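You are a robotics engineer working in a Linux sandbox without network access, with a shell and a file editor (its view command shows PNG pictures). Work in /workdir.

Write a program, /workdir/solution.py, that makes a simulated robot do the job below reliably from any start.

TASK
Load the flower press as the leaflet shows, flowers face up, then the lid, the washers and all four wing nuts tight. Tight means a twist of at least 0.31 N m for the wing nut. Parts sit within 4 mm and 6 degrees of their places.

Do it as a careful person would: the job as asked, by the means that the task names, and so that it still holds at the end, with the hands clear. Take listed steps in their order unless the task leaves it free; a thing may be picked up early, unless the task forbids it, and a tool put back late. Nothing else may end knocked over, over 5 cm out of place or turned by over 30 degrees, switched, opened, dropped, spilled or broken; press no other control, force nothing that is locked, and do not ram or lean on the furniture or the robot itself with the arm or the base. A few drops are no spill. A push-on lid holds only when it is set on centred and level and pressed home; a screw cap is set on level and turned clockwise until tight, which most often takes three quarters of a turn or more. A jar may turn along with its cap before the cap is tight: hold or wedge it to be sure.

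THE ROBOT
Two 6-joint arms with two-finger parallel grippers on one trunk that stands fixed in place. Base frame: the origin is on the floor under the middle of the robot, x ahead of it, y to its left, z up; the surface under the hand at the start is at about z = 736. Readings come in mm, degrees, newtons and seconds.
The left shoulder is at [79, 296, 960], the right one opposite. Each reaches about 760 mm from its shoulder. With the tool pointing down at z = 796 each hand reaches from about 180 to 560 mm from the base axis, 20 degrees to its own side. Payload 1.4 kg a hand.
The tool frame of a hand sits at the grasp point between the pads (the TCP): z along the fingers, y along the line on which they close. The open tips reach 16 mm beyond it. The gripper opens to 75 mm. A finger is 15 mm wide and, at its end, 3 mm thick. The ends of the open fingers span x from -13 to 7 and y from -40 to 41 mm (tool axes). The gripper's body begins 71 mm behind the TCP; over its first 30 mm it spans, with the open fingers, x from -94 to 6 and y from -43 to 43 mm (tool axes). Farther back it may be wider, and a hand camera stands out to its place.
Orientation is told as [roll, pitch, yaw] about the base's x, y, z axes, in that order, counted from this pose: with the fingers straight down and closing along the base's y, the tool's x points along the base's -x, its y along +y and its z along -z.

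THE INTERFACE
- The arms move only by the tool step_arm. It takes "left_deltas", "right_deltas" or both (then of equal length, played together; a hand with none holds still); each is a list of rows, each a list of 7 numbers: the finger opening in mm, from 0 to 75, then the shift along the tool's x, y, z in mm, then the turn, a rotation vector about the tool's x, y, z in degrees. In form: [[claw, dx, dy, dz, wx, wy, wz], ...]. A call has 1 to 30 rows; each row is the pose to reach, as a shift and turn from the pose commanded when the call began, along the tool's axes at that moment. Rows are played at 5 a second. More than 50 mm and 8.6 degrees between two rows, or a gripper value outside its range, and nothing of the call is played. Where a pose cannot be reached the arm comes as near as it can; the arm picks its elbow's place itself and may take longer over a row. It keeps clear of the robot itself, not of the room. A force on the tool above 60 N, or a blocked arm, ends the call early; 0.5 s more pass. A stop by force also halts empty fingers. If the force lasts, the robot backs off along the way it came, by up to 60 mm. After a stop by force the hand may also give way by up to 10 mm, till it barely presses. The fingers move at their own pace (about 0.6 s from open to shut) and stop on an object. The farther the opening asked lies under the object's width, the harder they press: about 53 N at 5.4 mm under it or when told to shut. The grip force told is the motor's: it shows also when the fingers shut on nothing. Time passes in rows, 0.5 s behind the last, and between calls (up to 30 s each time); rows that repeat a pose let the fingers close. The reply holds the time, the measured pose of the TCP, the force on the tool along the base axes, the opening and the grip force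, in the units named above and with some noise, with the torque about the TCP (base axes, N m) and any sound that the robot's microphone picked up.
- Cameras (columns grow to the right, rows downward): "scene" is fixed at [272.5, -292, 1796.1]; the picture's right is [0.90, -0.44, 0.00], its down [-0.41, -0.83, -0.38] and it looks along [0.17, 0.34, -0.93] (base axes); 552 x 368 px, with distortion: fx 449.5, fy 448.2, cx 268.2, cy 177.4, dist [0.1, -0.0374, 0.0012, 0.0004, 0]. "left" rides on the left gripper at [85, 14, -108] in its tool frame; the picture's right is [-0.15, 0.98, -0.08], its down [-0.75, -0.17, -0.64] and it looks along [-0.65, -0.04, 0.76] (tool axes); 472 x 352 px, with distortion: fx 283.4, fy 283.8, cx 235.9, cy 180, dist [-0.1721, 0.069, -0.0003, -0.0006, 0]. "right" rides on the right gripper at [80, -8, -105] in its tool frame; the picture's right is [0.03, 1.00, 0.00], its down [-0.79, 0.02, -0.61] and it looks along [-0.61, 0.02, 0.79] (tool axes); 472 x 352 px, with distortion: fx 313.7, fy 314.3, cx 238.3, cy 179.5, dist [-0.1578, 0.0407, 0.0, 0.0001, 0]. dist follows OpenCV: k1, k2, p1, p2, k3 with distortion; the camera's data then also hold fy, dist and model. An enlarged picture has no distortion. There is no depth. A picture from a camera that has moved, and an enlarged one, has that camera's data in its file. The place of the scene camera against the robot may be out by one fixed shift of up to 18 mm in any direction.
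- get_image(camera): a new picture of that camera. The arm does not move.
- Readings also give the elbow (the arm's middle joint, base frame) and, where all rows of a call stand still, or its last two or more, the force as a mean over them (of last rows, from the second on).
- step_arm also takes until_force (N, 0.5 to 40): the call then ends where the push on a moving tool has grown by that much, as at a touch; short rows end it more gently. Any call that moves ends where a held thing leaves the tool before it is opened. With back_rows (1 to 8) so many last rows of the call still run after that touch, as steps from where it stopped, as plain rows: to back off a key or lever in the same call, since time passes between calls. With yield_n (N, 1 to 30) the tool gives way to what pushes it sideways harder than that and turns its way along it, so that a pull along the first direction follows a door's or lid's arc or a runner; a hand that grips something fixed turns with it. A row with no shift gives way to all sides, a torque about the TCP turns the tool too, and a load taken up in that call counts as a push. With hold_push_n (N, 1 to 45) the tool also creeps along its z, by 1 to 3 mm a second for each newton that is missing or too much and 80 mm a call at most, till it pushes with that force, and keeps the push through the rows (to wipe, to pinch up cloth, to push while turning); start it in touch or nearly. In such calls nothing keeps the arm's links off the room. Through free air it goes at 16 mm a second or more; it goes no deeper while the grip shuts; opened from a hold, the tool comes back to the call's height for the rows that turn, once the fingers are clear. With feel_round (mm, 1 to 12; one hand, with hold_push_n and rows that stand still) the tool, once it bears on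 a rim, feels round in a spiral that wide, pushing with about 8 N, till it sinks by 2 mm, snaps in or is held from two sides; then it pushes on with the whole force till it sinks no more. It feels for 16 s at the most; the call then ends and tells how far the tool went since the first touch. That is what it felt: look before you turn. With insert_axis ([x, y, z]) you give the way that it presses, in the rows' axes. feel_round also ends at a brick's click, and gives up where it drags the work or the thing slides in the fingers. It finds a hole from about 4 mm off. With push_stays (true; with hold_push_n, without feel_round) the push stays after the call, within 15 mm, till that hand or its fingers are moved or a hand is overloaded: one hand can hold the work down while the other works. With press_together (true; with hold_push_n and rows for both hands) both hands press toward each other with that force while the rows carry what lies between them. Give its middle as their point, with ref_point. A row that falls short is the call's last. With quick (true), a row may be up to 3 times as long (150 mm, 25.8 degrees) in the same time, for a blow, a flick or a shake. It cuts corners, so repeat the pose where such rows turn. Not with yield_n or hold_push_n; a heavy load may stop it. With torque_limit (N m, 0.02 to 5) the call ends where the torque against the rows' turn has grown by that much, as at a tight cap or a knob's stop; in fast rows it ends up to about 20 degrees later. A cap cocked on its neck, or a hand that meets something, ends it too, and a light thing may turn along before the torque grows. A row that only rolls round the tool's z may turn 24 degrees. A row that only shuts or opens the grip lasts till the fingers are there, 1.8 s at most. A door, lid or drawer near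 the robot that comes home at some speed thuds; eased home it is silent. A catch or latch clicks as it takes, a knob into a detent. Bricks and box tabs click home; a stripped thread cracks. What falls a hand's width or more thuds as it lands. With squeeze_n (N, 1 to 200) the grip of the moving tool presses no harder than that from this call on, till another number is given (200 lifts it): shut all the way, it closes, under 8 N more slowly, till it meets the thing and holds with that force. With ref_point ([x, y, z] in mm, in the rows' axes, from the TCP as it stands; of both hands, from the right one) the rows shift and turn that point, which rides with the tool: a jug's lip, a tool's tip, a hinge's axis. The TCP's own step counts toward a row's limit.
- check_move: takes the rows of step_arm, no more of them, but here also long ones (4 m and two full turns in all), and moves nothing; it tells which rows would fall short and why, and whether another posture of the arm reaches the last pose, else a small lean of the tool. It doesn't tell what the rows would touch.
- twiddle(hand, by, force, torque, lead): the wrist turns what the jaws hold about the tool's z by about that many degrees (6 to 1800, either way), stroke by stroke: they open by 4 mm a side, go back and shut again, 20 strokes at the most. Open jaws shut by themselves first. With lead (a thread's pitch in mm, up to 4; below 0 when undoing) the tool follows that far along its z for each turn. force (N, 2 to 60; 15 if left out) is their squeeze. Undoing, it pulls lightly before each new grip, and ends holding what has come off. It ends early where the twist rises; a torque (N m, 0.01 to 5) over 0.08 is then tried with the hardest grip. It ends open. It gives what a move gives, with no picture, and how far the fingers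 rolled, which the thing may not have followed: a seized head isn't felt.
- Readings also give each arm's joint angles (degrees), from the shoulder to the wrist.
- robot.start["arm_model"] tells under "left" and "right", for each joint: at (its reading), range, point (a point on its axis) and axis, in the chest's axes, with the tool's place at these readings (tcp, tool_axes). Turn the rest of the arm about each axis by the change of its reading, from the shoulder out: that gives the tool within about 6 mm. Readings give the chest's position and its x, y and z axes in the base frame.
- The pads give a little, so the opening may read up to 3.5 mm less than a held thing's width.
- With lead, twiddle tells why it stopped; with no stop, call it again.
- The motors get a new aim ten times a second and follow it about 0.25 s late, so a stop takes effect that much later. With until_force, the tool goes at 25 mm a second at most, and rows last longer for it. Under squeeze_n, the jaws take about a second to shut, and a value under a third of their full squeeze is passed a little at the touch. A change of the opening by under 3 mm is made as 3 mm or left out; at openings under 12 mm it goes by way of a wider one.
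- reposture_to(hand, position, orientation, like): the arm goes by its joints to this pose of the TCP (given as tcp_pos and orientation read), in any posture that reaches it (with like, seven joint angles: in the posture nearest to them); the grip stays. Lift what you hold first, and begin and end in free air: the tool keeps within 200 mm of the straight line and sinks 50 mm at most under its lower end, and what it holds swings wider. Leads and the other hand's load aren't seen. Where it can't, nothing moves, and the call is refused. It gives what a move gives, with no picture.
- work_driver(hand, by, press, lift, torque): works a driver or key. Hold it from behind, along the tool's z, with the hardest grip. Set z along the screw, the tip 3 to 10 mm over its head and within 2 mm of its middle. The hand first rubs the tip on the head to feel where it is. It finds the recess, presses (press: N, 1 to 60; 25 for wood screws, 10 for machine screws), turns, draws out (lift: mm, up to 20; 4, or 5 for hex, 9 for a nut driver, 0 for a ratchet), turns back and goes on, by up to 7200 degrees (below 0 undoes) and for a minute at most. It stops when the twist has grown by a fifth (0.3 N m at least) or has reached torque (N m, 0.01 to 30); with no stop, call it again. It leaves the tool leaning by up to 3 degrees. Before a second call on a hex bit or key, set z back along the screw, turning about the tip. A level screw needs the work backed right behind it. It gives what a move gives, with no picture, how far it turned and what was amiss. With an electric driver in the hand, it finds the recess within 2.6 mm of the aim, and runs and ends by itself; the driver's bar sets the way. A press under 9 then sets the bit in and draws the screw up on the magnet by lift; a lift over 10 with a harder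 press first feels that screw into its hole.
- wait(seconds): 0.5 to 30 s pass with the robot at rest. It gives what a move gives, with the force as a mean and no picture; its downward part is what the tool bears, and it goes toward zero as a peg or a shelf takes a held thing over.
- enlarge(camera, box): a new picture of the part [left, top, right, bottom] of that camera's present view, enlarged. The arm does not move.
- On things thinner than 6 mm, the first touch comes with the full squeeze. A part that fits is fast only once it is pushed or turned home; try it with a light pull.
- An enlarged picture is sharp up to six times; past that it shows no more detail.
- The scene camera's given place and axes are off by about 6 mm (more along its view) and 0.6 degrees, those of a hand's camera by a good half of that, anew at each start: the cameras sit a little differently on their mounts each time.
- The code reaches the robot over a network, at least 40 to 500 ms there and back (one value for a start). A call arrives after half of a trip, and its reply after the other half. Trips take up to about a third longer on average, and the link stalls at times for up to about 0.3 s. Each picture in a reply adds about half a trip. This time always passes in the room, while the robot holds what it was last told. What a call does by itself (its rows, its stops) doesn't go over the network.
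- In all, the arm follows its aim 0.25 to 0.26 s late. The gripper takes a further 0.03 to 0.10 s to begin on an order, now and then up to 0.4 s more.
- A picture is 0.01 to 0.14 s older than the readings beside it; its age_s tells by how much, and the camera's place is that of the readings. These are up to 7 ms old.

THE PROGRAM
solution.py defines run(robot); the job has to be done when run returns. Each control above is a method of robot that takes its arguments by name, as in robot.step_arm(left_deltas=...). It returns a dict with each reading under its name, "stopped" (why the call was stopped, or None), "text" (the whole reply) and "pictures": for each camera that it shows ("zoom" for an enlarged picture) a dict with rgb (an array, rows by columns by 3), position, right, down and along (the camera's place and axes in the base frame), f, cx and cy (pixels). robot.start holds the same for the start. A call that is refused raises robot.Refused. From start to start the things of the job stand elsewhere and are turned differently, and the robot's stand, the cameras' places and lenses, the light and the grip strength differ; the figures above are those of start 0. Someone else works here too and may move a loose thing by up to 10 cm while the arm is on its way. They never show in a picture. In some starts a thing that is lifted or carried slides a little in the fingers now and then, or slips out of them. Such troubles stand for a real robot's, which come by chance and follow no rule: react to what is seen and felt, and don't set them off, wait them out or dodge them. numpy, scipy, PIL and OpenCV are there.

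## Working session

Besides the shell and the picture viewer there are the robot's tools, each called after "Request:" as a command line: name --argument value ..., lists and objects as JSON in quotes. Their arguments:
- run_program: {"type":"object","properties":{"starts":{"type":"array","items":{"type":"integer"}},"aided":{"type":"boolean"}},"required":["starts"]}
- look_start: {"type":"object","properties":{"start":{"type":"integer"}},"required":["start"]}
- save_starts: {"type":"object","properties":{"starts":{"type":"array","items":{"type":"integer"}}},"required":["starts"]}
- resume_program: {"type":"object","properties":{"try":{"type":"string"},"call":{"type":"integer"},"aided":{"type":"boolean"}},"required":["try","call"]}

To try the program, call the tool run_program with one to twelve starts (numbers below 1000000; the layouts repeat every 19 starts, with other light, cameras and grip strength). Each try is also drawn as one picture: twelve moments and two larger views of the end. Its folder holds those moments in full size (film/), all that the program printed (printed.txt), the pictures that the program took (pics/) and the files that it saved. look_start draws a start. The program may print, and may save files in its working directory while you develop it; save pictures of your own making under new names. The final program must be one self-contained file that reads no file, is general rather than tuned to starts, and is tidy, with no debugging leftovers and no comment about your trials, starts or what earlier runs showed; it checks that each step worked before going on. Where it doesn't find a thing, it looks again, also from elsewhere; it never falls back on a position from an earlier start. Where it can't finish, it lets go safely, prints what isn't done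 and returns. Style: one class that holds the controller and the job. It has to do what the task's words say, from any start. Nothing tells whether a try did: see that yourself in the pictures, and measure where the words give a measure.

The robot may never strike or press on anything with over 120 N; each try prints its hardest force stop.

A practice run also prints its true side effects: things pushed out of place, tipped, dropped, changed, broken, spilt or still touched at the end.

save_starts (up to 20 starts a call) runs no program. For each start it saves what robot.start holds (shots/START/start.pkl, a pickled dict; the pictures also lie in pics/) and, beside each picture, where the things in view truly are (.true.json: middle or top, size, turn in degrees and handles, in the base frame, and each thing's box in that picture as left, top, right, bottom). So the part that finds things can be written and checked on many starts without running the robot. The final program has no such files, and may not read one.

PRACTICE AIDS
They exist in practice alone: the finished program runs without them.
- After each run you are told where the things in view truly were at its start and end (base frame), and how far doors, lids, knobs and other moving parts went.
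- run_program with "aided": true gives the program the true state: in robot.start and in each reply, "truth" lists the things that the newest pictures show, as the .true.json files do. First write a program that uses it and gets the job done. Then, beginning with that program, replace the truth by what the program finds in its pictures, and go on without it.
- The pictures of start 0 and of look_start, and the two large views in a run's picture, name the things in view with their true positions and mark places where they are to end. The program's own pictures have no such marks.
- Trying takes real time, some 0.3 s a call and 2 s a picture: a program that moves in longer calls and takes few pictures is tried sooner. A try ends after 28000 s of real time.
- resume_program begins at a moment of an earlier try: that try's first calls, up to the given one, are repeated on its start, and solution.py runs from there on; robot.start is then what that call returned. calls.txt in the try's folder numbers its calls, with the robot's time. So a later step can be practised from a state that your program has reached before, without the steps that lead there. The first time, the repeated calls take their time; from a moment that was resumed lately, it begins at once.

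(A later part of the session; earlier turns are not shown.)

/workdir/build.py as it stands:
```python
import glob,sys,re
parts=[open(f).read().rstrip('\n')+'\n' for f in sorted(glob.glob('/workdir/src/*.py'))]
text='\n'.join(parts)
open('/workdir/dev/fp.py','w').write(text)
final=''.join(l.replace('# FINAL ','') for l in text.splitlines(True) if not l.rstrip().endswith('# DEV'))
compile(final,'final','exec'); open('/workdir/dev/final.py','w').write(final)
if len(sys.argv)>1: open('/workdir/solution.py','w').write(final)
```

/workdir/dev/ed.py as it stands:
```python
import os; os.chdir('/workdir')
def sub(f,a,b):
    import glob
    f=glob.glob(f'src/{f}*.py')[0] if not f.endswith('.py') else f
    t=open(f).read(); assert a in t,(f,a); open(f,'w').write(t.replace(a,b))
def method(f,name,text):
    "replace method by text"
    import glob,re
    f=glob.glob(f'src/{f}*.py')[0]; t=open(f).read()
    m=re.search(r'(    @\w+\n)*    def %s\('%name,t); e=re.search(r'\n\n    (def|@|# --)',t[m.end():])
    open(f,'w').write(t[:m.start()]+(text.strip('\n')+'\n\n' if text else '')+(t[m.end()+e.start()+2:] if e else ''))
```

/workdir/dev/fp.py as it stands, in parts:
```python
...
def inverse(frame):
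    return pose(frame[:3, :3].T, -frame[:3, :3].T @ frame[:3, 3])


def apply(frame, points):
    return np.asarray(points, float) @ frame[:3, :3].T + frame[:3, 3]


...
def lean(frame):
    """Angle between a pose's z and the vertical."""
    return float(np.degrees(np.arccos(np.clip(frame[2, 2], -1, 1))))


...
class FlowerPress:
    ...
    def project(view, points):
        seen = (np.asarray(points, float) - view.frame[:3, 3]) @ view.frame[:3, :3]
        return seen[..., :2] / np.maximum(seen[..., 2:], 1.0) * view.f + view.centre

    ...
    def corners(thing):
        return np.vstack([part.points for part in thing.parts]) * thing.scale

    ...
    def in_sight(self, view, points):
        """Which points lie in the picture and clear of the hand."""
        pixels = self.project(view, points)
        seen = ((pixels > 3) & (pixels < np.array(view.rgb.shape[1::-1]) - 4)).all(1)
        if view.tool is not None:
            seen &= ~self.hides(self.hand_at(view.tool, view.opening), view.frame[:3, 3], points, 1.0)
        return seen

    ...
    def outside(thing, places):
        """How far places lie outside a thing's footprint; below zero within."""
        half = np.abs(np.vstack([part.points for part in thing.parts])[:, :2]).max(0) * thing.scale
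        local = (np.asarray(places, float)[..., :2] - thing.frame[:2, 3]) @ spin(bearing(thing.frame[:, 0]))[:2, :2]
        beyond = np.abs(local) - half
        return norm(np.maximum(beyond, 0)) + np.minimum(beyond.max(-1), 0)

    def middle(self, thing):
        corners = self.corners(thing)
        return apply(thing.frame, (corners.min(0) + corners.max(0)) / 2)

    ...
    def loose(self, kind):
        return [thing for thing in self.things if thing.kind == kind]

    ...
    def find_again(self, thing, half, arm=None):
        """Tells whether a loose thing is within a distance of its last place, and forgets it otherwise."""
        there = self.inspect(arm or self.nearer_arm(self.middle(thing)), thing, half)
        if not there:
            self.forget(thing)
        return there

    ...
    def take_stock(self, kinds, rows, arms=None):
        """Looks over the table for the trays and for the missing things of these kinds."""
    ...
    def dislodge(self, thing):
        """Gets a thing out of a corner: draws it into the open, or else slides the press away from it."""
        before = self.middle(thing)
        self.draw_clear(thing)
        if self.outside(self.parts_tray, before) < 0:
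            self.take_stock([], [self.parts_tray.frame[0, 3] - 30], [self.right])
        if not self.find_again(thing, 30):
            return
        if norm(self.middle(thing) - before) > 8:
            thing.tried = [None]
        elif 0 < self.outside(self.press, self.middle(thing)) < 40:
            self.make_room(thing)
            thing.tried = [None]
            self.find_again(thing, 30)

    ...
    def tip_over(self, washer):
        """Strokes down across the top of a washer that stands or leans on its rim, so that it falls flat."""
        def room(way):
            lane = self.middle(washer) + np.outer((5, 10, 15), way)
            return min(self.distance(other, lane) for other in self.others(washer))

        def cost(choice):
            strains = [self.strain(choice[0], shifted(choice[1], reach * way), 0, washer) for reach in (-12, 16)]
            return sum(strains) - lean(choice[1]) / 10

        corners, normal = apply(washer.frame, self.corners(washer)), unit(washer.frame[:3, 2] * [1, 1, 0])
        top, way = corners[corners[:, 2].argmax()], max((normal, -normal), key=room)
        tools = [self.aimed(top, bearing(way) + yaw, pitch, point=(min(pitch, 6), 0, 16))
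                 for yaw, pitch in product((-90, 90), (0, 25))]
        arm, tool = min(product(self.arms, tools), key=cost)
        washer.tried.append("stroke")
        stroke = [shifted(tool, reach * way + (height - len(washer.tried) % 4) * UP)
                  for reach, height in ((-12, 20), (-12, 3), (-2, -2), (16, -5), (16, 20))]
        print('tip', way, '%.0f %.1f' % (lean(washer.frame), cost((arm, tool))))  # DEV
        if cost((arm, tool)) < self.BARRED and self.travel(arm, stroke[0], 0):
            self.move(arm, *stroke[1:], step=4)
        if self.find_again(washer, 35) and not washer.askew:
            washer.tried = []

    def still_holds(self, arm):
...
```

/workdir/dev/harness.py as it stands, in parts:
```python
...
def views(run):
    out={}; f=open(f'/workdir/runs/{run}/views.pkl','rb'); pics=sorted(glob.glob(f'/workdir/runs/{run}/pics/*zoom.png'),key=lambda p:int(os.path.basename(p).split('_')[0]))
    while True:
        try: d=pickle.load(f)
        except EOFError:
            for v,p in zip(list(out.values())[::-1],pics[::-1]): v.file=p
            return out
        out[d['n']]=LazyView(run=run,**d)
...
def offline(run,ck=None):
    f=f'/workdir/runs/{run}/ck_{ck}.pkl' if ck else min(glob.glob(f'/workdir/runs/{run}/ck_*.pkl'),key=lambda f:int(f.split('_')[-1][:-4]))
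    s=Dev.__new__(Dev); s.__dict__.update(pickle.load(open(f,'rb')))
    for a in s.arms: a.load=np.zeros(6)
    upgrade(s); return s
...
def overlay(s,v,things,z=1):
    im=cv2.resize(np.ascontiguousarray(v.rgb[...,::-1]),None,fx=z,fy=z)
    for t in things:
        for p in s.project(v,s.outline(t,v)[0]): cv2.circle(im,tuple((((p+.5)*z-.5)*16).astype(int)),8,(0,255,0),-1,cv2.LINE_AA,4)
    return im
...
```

Request:
run_program --starts '[5,8,7,0]' --aided true

```text
start 5: the program ran to its end; ended at 691 s after 399 calls; force stops 0; side effects: none; picture: runs/054_start5/film.png
truly, at the start (base frame, mm): flower press base middle [514.0, 19.0, 778.0], turned -158.0 degrees; spacer card middle [510.0, 232.0, 760.0], turned -86.0 degrees; daisy blotter middle [664.0, 246.0, 760.0], turned 96.0 degrees; spacer card middle [570.0, 378.0, 760.0], turned 89.0 degrees; pansy blotter middle [491.0, 372.0, 760.0], turned -84.0 degrees; spacer card middle [593.0, 242.0, 760.0], turned 98.0 degrees; fern blotter middle [438.0, 223.0, 760.0], turned 84.0 degrees; spacer card middle [645.0, 394.0, 760.0], turned 100.0 degrees; flower press lid middle [640.0, -186.0, 773.0], turned 98.0 degrees; thick washer middle [547.0, -109.0, 759.0], turned -75.0 degrees; thick washer middle [558.0, -158.0, 759.0], turned -81.0 degrees; thick washer middle [567.0, -214.0, 759.0], turned 101.0 degrees; thick washer middle [574.0, -264.0, 759.0], turned 84.0 degrees; wing nut middle [454.0, 87.0, 752.0], turned -82.0 degrees; wing nut middle [478.0, -201.0, 756.0], turned 68.0 degrees; wing nut middle [406.0, -181.0, 752.0], turned 177.0 degrees
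truly, at the end (base frame, mm): flower press base middle [514.0, 19.0, 778.0], turned -158.0 degrees; spacer card middle [510.0, 232.0, 760.0], turned -86.0 degrees; daisy blotter middle [664.0, 246.0, 760.0], turned 96.0 degrees; spacer card middle [570.0, 378.0, 760.0], turned 89.0 degrees; pansy blotter middle [491.0, 372.0, 760.0], turned -84.0 degrees; spacer card middle [593.0, 242.0, 760.0], turned 98.0 degrees; fern blotter middle [438.0, 223.0, 760.0], turned 84.0 degrees; spacer card middle [645.0, 394.0, 760.0], turned 100.0 degrees; flower press lid middle [394.0, -440.0, 759.0], turned 98.0 degrees; thick washer middle [543.0, -112.0, 759.0], turned -52.0 degrees; thick washer middle [555.0, -159.0, 759.0], turned -80.0 degrees; thick washer middle [578.0, -218.0, 749.0], turned 124.0 degrees; thick washer middle [574.0, -264.0, 759.0], turned 65.0 degrees; wing nut middle [454.0, 87.0, 752.0], turned -82.0 degrees; wing nut middle [476.0, -202.0, 756.0], turned 68.0 degrees; wing nut middle [406.0, -181.0, 752.0], turned 177.0 degrees

start 8: the program ran to its end; ended at 676 s after 417 calls; force stops 0; side effects: none; picture: runs/054_start8/film.png
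truly, at the start (base frame, mm): flower press base middle [527.0, 5.0, 780.0], turned -180.0 degrees; spacer card middle [550.0, 395.0, 759.0], turned 76.0 degrees; daisy blotter middle [481.0, 246.0, 759.0], turned -84.0 degrees; spacer card middle [565.0, 248.0, 759.0], turned 95.0 degrees; fern blotter middle [477.0, 396.0, 759.0], turned -95.0 degrees; spacer card middle [404.0, 243.0, 759.0], turned -75.0 degrees; pansy blotter middle [636.0, 252.0, 759.0], turned 98.0 degrees; spacer card middle [636.0, 399.0, 759.0], turned -87.0 degrees; flower press lid middle [655.0, -147.0, 774.0], turned -156.0 degrees; thick washer middle [553.0, -118.0, 760.0], turned -86.0 degrees; thick washer middle [557.0, -177.0, 760.0], turned 102.0 degrees; thick washer middle [561.0, -228.0, 760.0], turned 85.0 degrees; thick washer middle [565.0, -285.0, 760.0], turned -85.0 degrees; wing nut middle [475.0, -124.0, 757.0], turned 111.0 degrees; wing nut middle [412.0, -264.0, 752.0], turned 13.0 degrees; wing nut middle [439.0, -198.0, 752.0], turned -54.0 degrees
truly, at the end (base frame, mm): flower press base middle [527.0, 5.0, 780.0], turned -180.0 degrees; spacer card middle [550.0, 395.0, 759.0], turned 76.0 degrees; daisy blotter middle [481.0, 246.0, 759.0], turned -84.0 degrees; spacer card middle [565.0, 248.0, 759.0], turned 95.0 degrees; fern blotter middle [477.0, 396.0, 759.0], turned -95.0 degrees; spacer card middle [404.0, 243.0, 759.0], turned -75.0 degrees; pansy blotter middle [636.0, 252.0, 759.0], turned 98.0 degrees; spacer card middle [636.0, 399.0, 759.0], turned -87.0 degrees; flower press lid middle [409.0, -428.0, 760.0], turned -156.0 degrees; thick washer middle [550.0, -121.0, 749.0], turned -85.0 degrees; thick washer middle [554.0, -177.0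, 749.0], turned 114.0 degrees; thick washer middle [569.0, -227.0, 760.0], turned 84.0 degrees; thick washer middle [561.0, -288.0, 749.0], turned -64.0 degrees; wing nut middle [483.0, -123.0, 757.0], turned 111.0 degrees; wing nut middle [412.0, -264.0, 752.0], turned 13.0 degrees; wing nut middle [439.0, -198.0, 752.0], turned -54.0 degrees

start 7: the program ran to its end; ended at 890 s after 530 calls; force stops 0; side effects: none; picture: runs/054_start7/film.png
truly, at the start (base frame, mm): flower press base middle [550.0, -29.0, 772.0], turned -172.0 degrees; spacer card middle [544.0, 323.0, 750.0], turned 92.0 degrees; daisy blotter middle [627.0, 328.0, 750.0], turned -92.0 degrees; spacer card middle [624.0, 175.0, 750.0], turned 102.0 degrees; pansy blotter middle [388.0, 174.0, 750.0], turned 96.0 degrees; spacer card middle [471.0, 320.0, 750.0], turned 98.0 degrees; fern blotter middle [549.0, 174.0, 750.0], turned -75.0 degrees; spacer card middle [469.0, 178.0, 750.0], turned 105.0 degrees; flower press lid middle [625.0, -170.0, 764.0], turned 116.0 degrees; thick washer middle [533.0, -156.0, 749.0], turned -67.0 degrees; thick washer middle [553.0, -212.0, 749.0], turned -73.0 degrees; thick washer middle [570.0, -269.0, 749.0], turned 97.0 degrees; thick washer middle [586.0, -319.0, 749.0], turned -79.0 degrees; wing nut middle [367.0, -112.0, 743.0], turned -9.0 degrees; wing nut middle [352.0, -293.0, 743.0], turned 158.0 degrees; wing nut middle [462.0, -236.0, 747.0], turned 49.0 degrees
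truly, at the end (base frame, mm): flower press base middle [550.0, -29.0, 772.0], turned -172.0 degrees; spacer card middle [544.0, 323.0, 750.0], turned 92.0 degrees; daisy blotter middle [627.0, 328.0, 750.0], turned -92.0 degrees; spacer card middle [624.0, 175.0, 750.0], turned 102.0 degrees; pansy blotter middle [388.0, 174.0, 750.0], turned 96.0 degrees; spacer card middle [471.0, 320.0, 750.0], turned 98.0 degrees; fern blotter middle [549.0, 174.0, 750.0], turned -75.0 degrees; spacer card middle [469.0, 178.0, 750.0], turned 105.0 degrees; flower press lid middle [405.0, -433.0, 751.0], turned 116.0 degrees; thick washer middle [541.0, -168.0, 739.0], turned -59.0 degrees; thick washer middle [568.0, -220.0, 749.0], turned -72.0 degrees; thick washer middle [569.0, -267.0, 739.0], turned 84.0 degrees; thick washer middle [604.0, -327.0, 749.0], turned -80.0 degrees; wing nut middle [367.0, -112.0, 743.0], turned -9.0 degrees; wing nut middle [352.0, -293.0, 743.0], turned 158.0 degrees; wing nut middle [480.0, -243.0, 747.0], turned 49.0 degrees

start 0: the program ran to its end; ended at 655 s after 390 calls; force stops 0; side effects: none; picture: runs/054_start0/film.png
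truly, at the start (base frame, mm): flower press base middle [547.0, 99.0, 772.0], turned 51.0 degrees; spacer card middle [609.0, 291.0, 751.0], turned -102.0 degrees; daisy blotter middle [679.0, 271.0, 751.0], turned 69.0 degrees; spacer card middle [457.0, 327.0, 751.0], turned 71.0 degrees; pansy blotter middle [636.0, 433.0, 751.0], turned -86.0 degrees; spacer card middle [560.0, 447.0, 751.0], turned 87.0 degrees; fern blotter middle [717.0, 417.0, 751.0], turned 83.0 degrees; spacer card middle [535.0, 310.0, 751.0], turned -102.0 degrees; flower press lid middle [602.0, -122.0, 767.0], turned -94.0 degrees; thick washer middle [534.0, -56.0, 752.0], turned -92.0 degrees; thick washer middle [532.0, -107.0, 752.0], turned 79.0 degrees; thick washer middle [529.0, -166.0, 752.0], turned -96.0 degrees; thick washer middle [525.0, -224.0, 752.0], turned -68.0 degrees; wing nut middle [404.0, -6.0, 742.0], turned 14.0 degrees; wing nut middle [448.0, -288.0, 742.0], turned 86.0 degrees; wing nut middle [386.0, -202.0, 741.0], turned -60.0 degrees
truly, at the end (base frame, mm): flower press base middle [547.0, 99.0, 772.0], turned 51.0 degrees; spacer card middle [609.0, 291.0, 751.0], turned -102.0 degrees; daisy blotter middle [679.0, 271.0, 751.0], turned 69.0 degrees; spacer card middle [457.0, 327.0, 751.0], turned 71.0 degrees; pansy blotter middle [636.0, 433.0, 751.0], turned -86.0 degrees; spacer card middle [560.0, 447.0, 751.0], turned 87.0 degrees; fern blotter middle [717.0, 417.0, 751.0], turned 83.0 degrees; spacer card middle [535.0, 310.0, 751.0], turned -102.0 degrees; flower press lid middle [398.0, -441.0, 752.0], turned -94.0 degrees; thick washer middle [539.0, -54.0, 752.0], turned -93.0 degrees; thick washer middle [524.0, -109.0, 741.0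], turned 66.0 degrees; thick washer middle [519.0, -168.0, 741.0], turned -69.0 degrees; thick washer middle [518.0, -224.0, 741.0], turned -70.0 degrees; wing nut middle [404.0, -6.0, 742.0], turned 14.0 degrees; wing nut middle [448.0, -288.0, 742.0], turned 86.0 degrees; wing nut middle [447.0, -196.0, 749.0], turned 169.0 degrees
```

```bash
cd /workdir && cp solution_040.py solution.py; for s in 5 8 7 0; do echo == $s; grep -v '^  \[' runs/054_start$s/log.txt | awk '/CK stock/{f=1} f' | awk '/^grasp/{g=$0; next} /settled/{st=$0; n++; next} {if (n>=4 && $0 !~ /seized/) print "   (" n " settles) " st; n=0; print}' | grep -v 'held \|DROP' | cut -c1-110 | head -40; done
```

```text
== 5
CK stock 142 t=242 real=237
  seized 15.2 [0.32 0.13 0.43 0.62 0.02 0.15]
  TRUE [552.0, -217.0, 749.0] 99.0 0 162
  seized 15.2 [ 0.42 -0.14  0.2   0.7  -0.06 -0.2 ]
  TRUE [566.0, -269.0, 749.0] 63.0 0 192
  seized 15.2 [-0.4  -0.67 -0.79 -0.78 -0.14  0.51]
  TRUE [535.0, -109.0, 749.0] -56.0 0 211
CK dropped 212 t=347 real=357
draw 19.3 [-40.   0.   0.] (119.99999999999999, 180.0)
  seized 15.2 [-0.34 -0.53  0.59  0.43 -0.11 -0.25]
HELD [ 512.4  -109.48  763.34] 0.21456068262449987 299
draw 20.0 [-40.   0.   0.] (-90.00000000000001, 180.0)
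  seized 16.0 [ 0.24  0.1   0.56  0.26 -0.26 -0.13]
HELD [ 530.46 -215.14  763.36] 0.2585149711579054 347
draw 23.7 [-37.59 -13.68   0.  ] (-90.00000000000001, 180.0)
  seized 16.0 [ 0.22  0.29  0.5   0.17 -0.28 -0.25]
HELD [ 543.49 -278.84  763.32] 0.840614642132485 389
CK SUCCESS 399 t=691 real=778
== 8
CK stock 140 t=224 real=226
  seized 16.8 [ 0.09  0.24 -0.14  0.76  0.21 -0.08]
  TRUE [552.0, -286.0, 749.0] -74.0 0 164
  seized 16.8 [-0.08  0.53  0.29 -0.54 -0.1  -0.15]
  TRUE [558.0, -118.0, 760.0] -85.0 0 188
  seized 16.4 [-0.11 -0.04  0.23 -0.23 -0.25 -0.03]
  TRUE [549.0, -177.0, 749.0] 116.0 0 208
CK dropped 209 t=321 real=357
  seized 16.8 [-0.05  0.4   0.53  0.6   0.19  0.22]
HELD [ 559.67 -132.2   770.77] 0.45106638710755664 280
draw 30.4 [-40.   0.   0.] (-0.0, 130.0)
draw 19.2 [-40.   0.   0.] (-90.00000000000001, 180.0)
  seized 16.1 [ 0.08  0.56  1.48  0.04 -0.8  -0.01]
HELD [ 523.96 -296.78  765.32] 0.6492122622742897 354
draw 19.2 [-40.   0.   0.] (-90.00000000000001, 180.0)
  seized 16.4 [ 0.36 -1.02  1.29  0.37 -0.16 -0.22]
HELD [ 520.7  -190.32  765.2 ] 0.6866861400281726 408
CK SUCCESS 417 t=676 real=827
== 7
CK stock 141 t=232 real=239
  seized 17.3 [0.35 0.07 0.07 0.48 0.24 0.03]
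  TRUE [539.0, -154.0, 749.0] -67.0 0 162
  seized 16.7 [-0.35 -0.33 -0.36  0.14  0.08  0.12]
  TRUE [567.0, -208.0, 739.0] -72.0 0 184
  seized 17.3 [ 0.42 -0.32 -0.13 -0.01 -0.25  0.66]
  TRUE [558.0, -274.0, 744.0] 88.0 34 203
CK dropped 204 t=327 real=345
  seized 17.3 [ 0.49 -0.35 -1.53  0.52  0.16 -0.09]
HELD [ 538.58 -162.02  758.6 ] 0.6118228392459913 259
  seized 17.5 [ 0.4  -0.45  0.55  0.45 -0.1   0.14]
HELD [ 571.31 -216.13  756.47] 0.28740697133258025 287
tip [-0.92 -0.38  0.  ] 37 -11.2
   (8 settles)    settled [-3.64 -0.15 -9.21  0.82  1.01 -0.08] [  7.    70.42  44.04  64.83  89.69 -82.77]
draw 200.0 None False
tip [-0.27  0.96  0.  ] 91 -9.1
tip [-0.27  0.96  0.  ] 93 -9.1
draw 23.0 [-40.   0.   0.] (-90.00000000000001, 180.0)
  seized 17.3 [-0.46  0.05  0.3   0.09 -0.13 -0.04]
HELD [ 550.61 -290.89  754.62] 0.5584929229145966 521
CK SUCCESS 530 t=890 real=1036
== 0
CK stock 135 t=232 real=233
  seized 16.0 [-0.26 -0.21 -1.03 -0.11  0.17 -0.25]
  TRUE [520.0, -111.0, 741.0] 80.0 0 162
  seized 16.0 [-0.28 -0.    0.14  0.09  0.12 -0.28]
  TRUE [548.0, -164.0, 741.0] -64.0 180 194
  seized 16.8 [ 0.26 -0.06 -0.59  0.38 -0.07 -0.36]
  TRUE [518.0, -222.0, 741.0] -69.0 0 216
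CK dropped 217 t=350 real=401
  seized 15.7 [-0.14 -0.34  0.71  0.08 -0.67  0.07]
HELD [ 549.92 -160.34  757.61] 0.1071680566600488 279
draw 15.7 [-40.   0.   0.] (90.0, 180.0)
  seized 16.0 [ 0.66 -0.39  1.07  0.54 -0.35 -0.44]
HELD [ 490.43 -218.65  756.32] 0.9012188510651696 331
draw 16.0 [-40.   0.   0.] (119.99999999999999, 180.0)
  seized 16.0 [ 0.49 -0.93  0.94 -0.2  -0.37 -0.3 ]
HELD [ 488.83 -105.9   756.33] 0.259411142368795 379
CK SUCCESS 390 t=655 real=789
```

```bash
cd /workdir && python3 - <<'E'
import sys; sys.path.insert(0,'/workdir/dev')
from ed import *
sub('60','''        if self.outside(self.parts_tray, before) < 0:
            self.take_stock([], [self.parts_tray.frame[0, 3] - 30], [self.right])
        if not self.find_again(thing, 30):
''','''        if not self.find_rubbed(thing):
''')
sub('60','''        if self.find_again(washer, 35) and not washer.askew:
            washer.tried = []
''','''        if self.find_rubbed(washer) and not washer.askew:
            washer.tried = []

    def find_rubbed(self, thing):
        """Finds a thing again after a rub, and first the tray of parts if that may have slid along."""
        if self.outside(self.parts_tray, self.middle(thing)) < 0:
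            self.take_stock([], [self.parts_tray.frame[0, 3] - 30], [self.right])
        return self.find_again(thing, 33)
''')
E
python3 build.py; cat > tmp/q2.py <<'E'
import sys; sys.path.insert(0,'/workdir/dev')
from harness import *
ims=[]
for run,ck in(('054_start7',530),('053_start8',743)):
    s=offline(run,ck); V=views(run)
    for w in s.loose('washer'):
        print(run,apply(inverse(s.parts_tray.frame),s.middle(w)),lean(w.frame),w.tried,w.face, np.abs(s.parts_tray.parts[-1].points).max(0))
        if w.askew:
            c=[v for v in V.values() if v.name=='right' and s.in_sight(v,apply(w.frame,s.corners(w))).all()]
            c=[v for v in c if np.ptp(s.project(v,apply(w.frame,s.corners(w))),axis=0).max()>45][-2:]
            ims+=[cv2.resize(overlay(s,v,[w]),(400,300)) for v in c]
if ims: cv2.imwrite('tmp/s.png',np.vstack([np.hstack(ims[i:i+2]) for i in range(0,len(ims)-1,2)]))
E
python3 tmp/q2.py
```

```text
054_start7 [ -9.82 -86.06  14.89] 0.0 [] done [ 15.   104.33  13.5 ]
054_start7 [-18.29  82.39   4.98] 0.0 [[(0, 0, -4.5), 105, 0, 0, 0]] done [ 15.   104.33  13.5 ]
054_start7 [-9.71 25.87 15.  ] 0.0 [[(0, 0, -0.4), 15, 0, 16, 0]] done [ 15.   104.33  13.5 ]
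054_start7 [-26.61 -17.39   4.91] 0.0 [None, [(0, 0, -0.4), 270, 0, 0, 0]] done [ 15.   104.33  13.5 ]
054_start7 [42.98 33.14 12.69] 92.97780450483646 ['stroke', 'stroke'] None [ 15.   104.33  13.5 ]
053_start8 [-10.48  79.1   14.94] 0.0 [] done [15.   99.01 13.5 ]
053_start8 [-45.22 -22.41   4.87] 0.0 [None, [(0, 0, -0.4), 90, 0, 0, 0]] done [15.   99.01 13.5 ]
053_start8 [-22.99  14.96   4.87] 0.0 [None, [(0, 0, -0.4), 90, 0, 0, 0]] done [15.   99.01 13.5 ]
053_start8 [-23.54 -90.71   4.88] 0.0 [[(0, 0, -0.4), 90, 0, 0, 0]] done [15.   99.01 13.5 ]
053_start8 [-3.42 42.39 11.51] 57.793278756445126 ['stroke', 'stroke', 'stroke', 'stroke', 'stroke'] None [15.   99.01 13.5 ]
```

View /workdir/tmp/s.png

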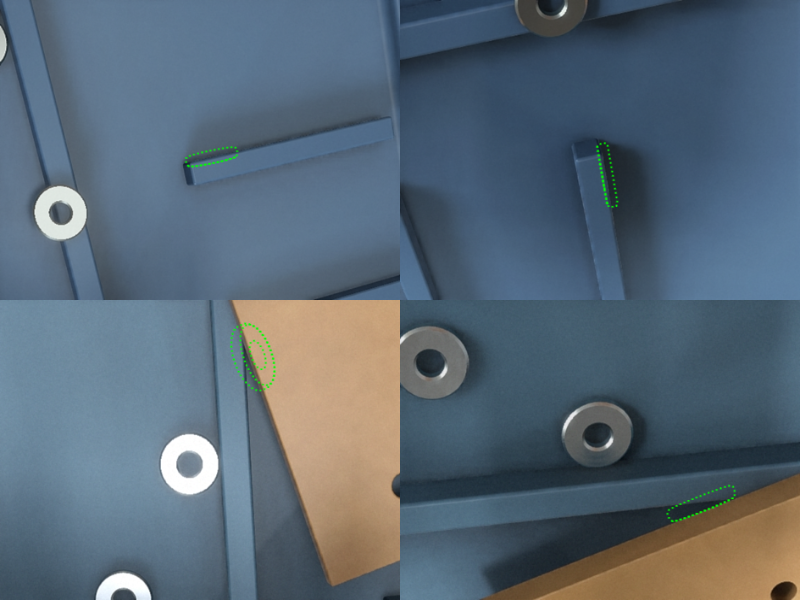

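```bash
cd /workdir && rm -rf src_055 && cp -r src src_055 && python3 build.py x && cp solution.py solution_055.py && python3 -c "import solution" && awk 'length>120' solution.py | wc -l && wc -l solution.py && grep -n "print(\|DEV\|dbg\|open(\|FINAL" solution.py; python3 -m pyflakes solution.py 2>/dev/null; diff solution_040.py solution.py | grep -c '^[<>]'
```

```text
0
2473 solution.py
1747:            edge = self.footprint(card, flat)
1803:    def footprint(self, thing, frame):
1817:            prints = np.array([self.footprint(thing, frame) for frame in poses])
1864:            room = min(self.outside(other, self.footprint(self.press, site)).min() for other in beside)
1889:        return min(self.outside(thing, self.footprint(self.press, site)).min() for thing in fixed)
1919:            edge = self.footprint(tray, frame)
1930:            off = norm(self.footprint(tray, goal) - self.footprint(tray, tray.frame)).max()
2465:            print("The press is loaded and its four wing nuts are tight.")
2467:            print(f"Stopped because {trouble}. Not done: {', '.join(name for _, name in steps)}.")
87
```

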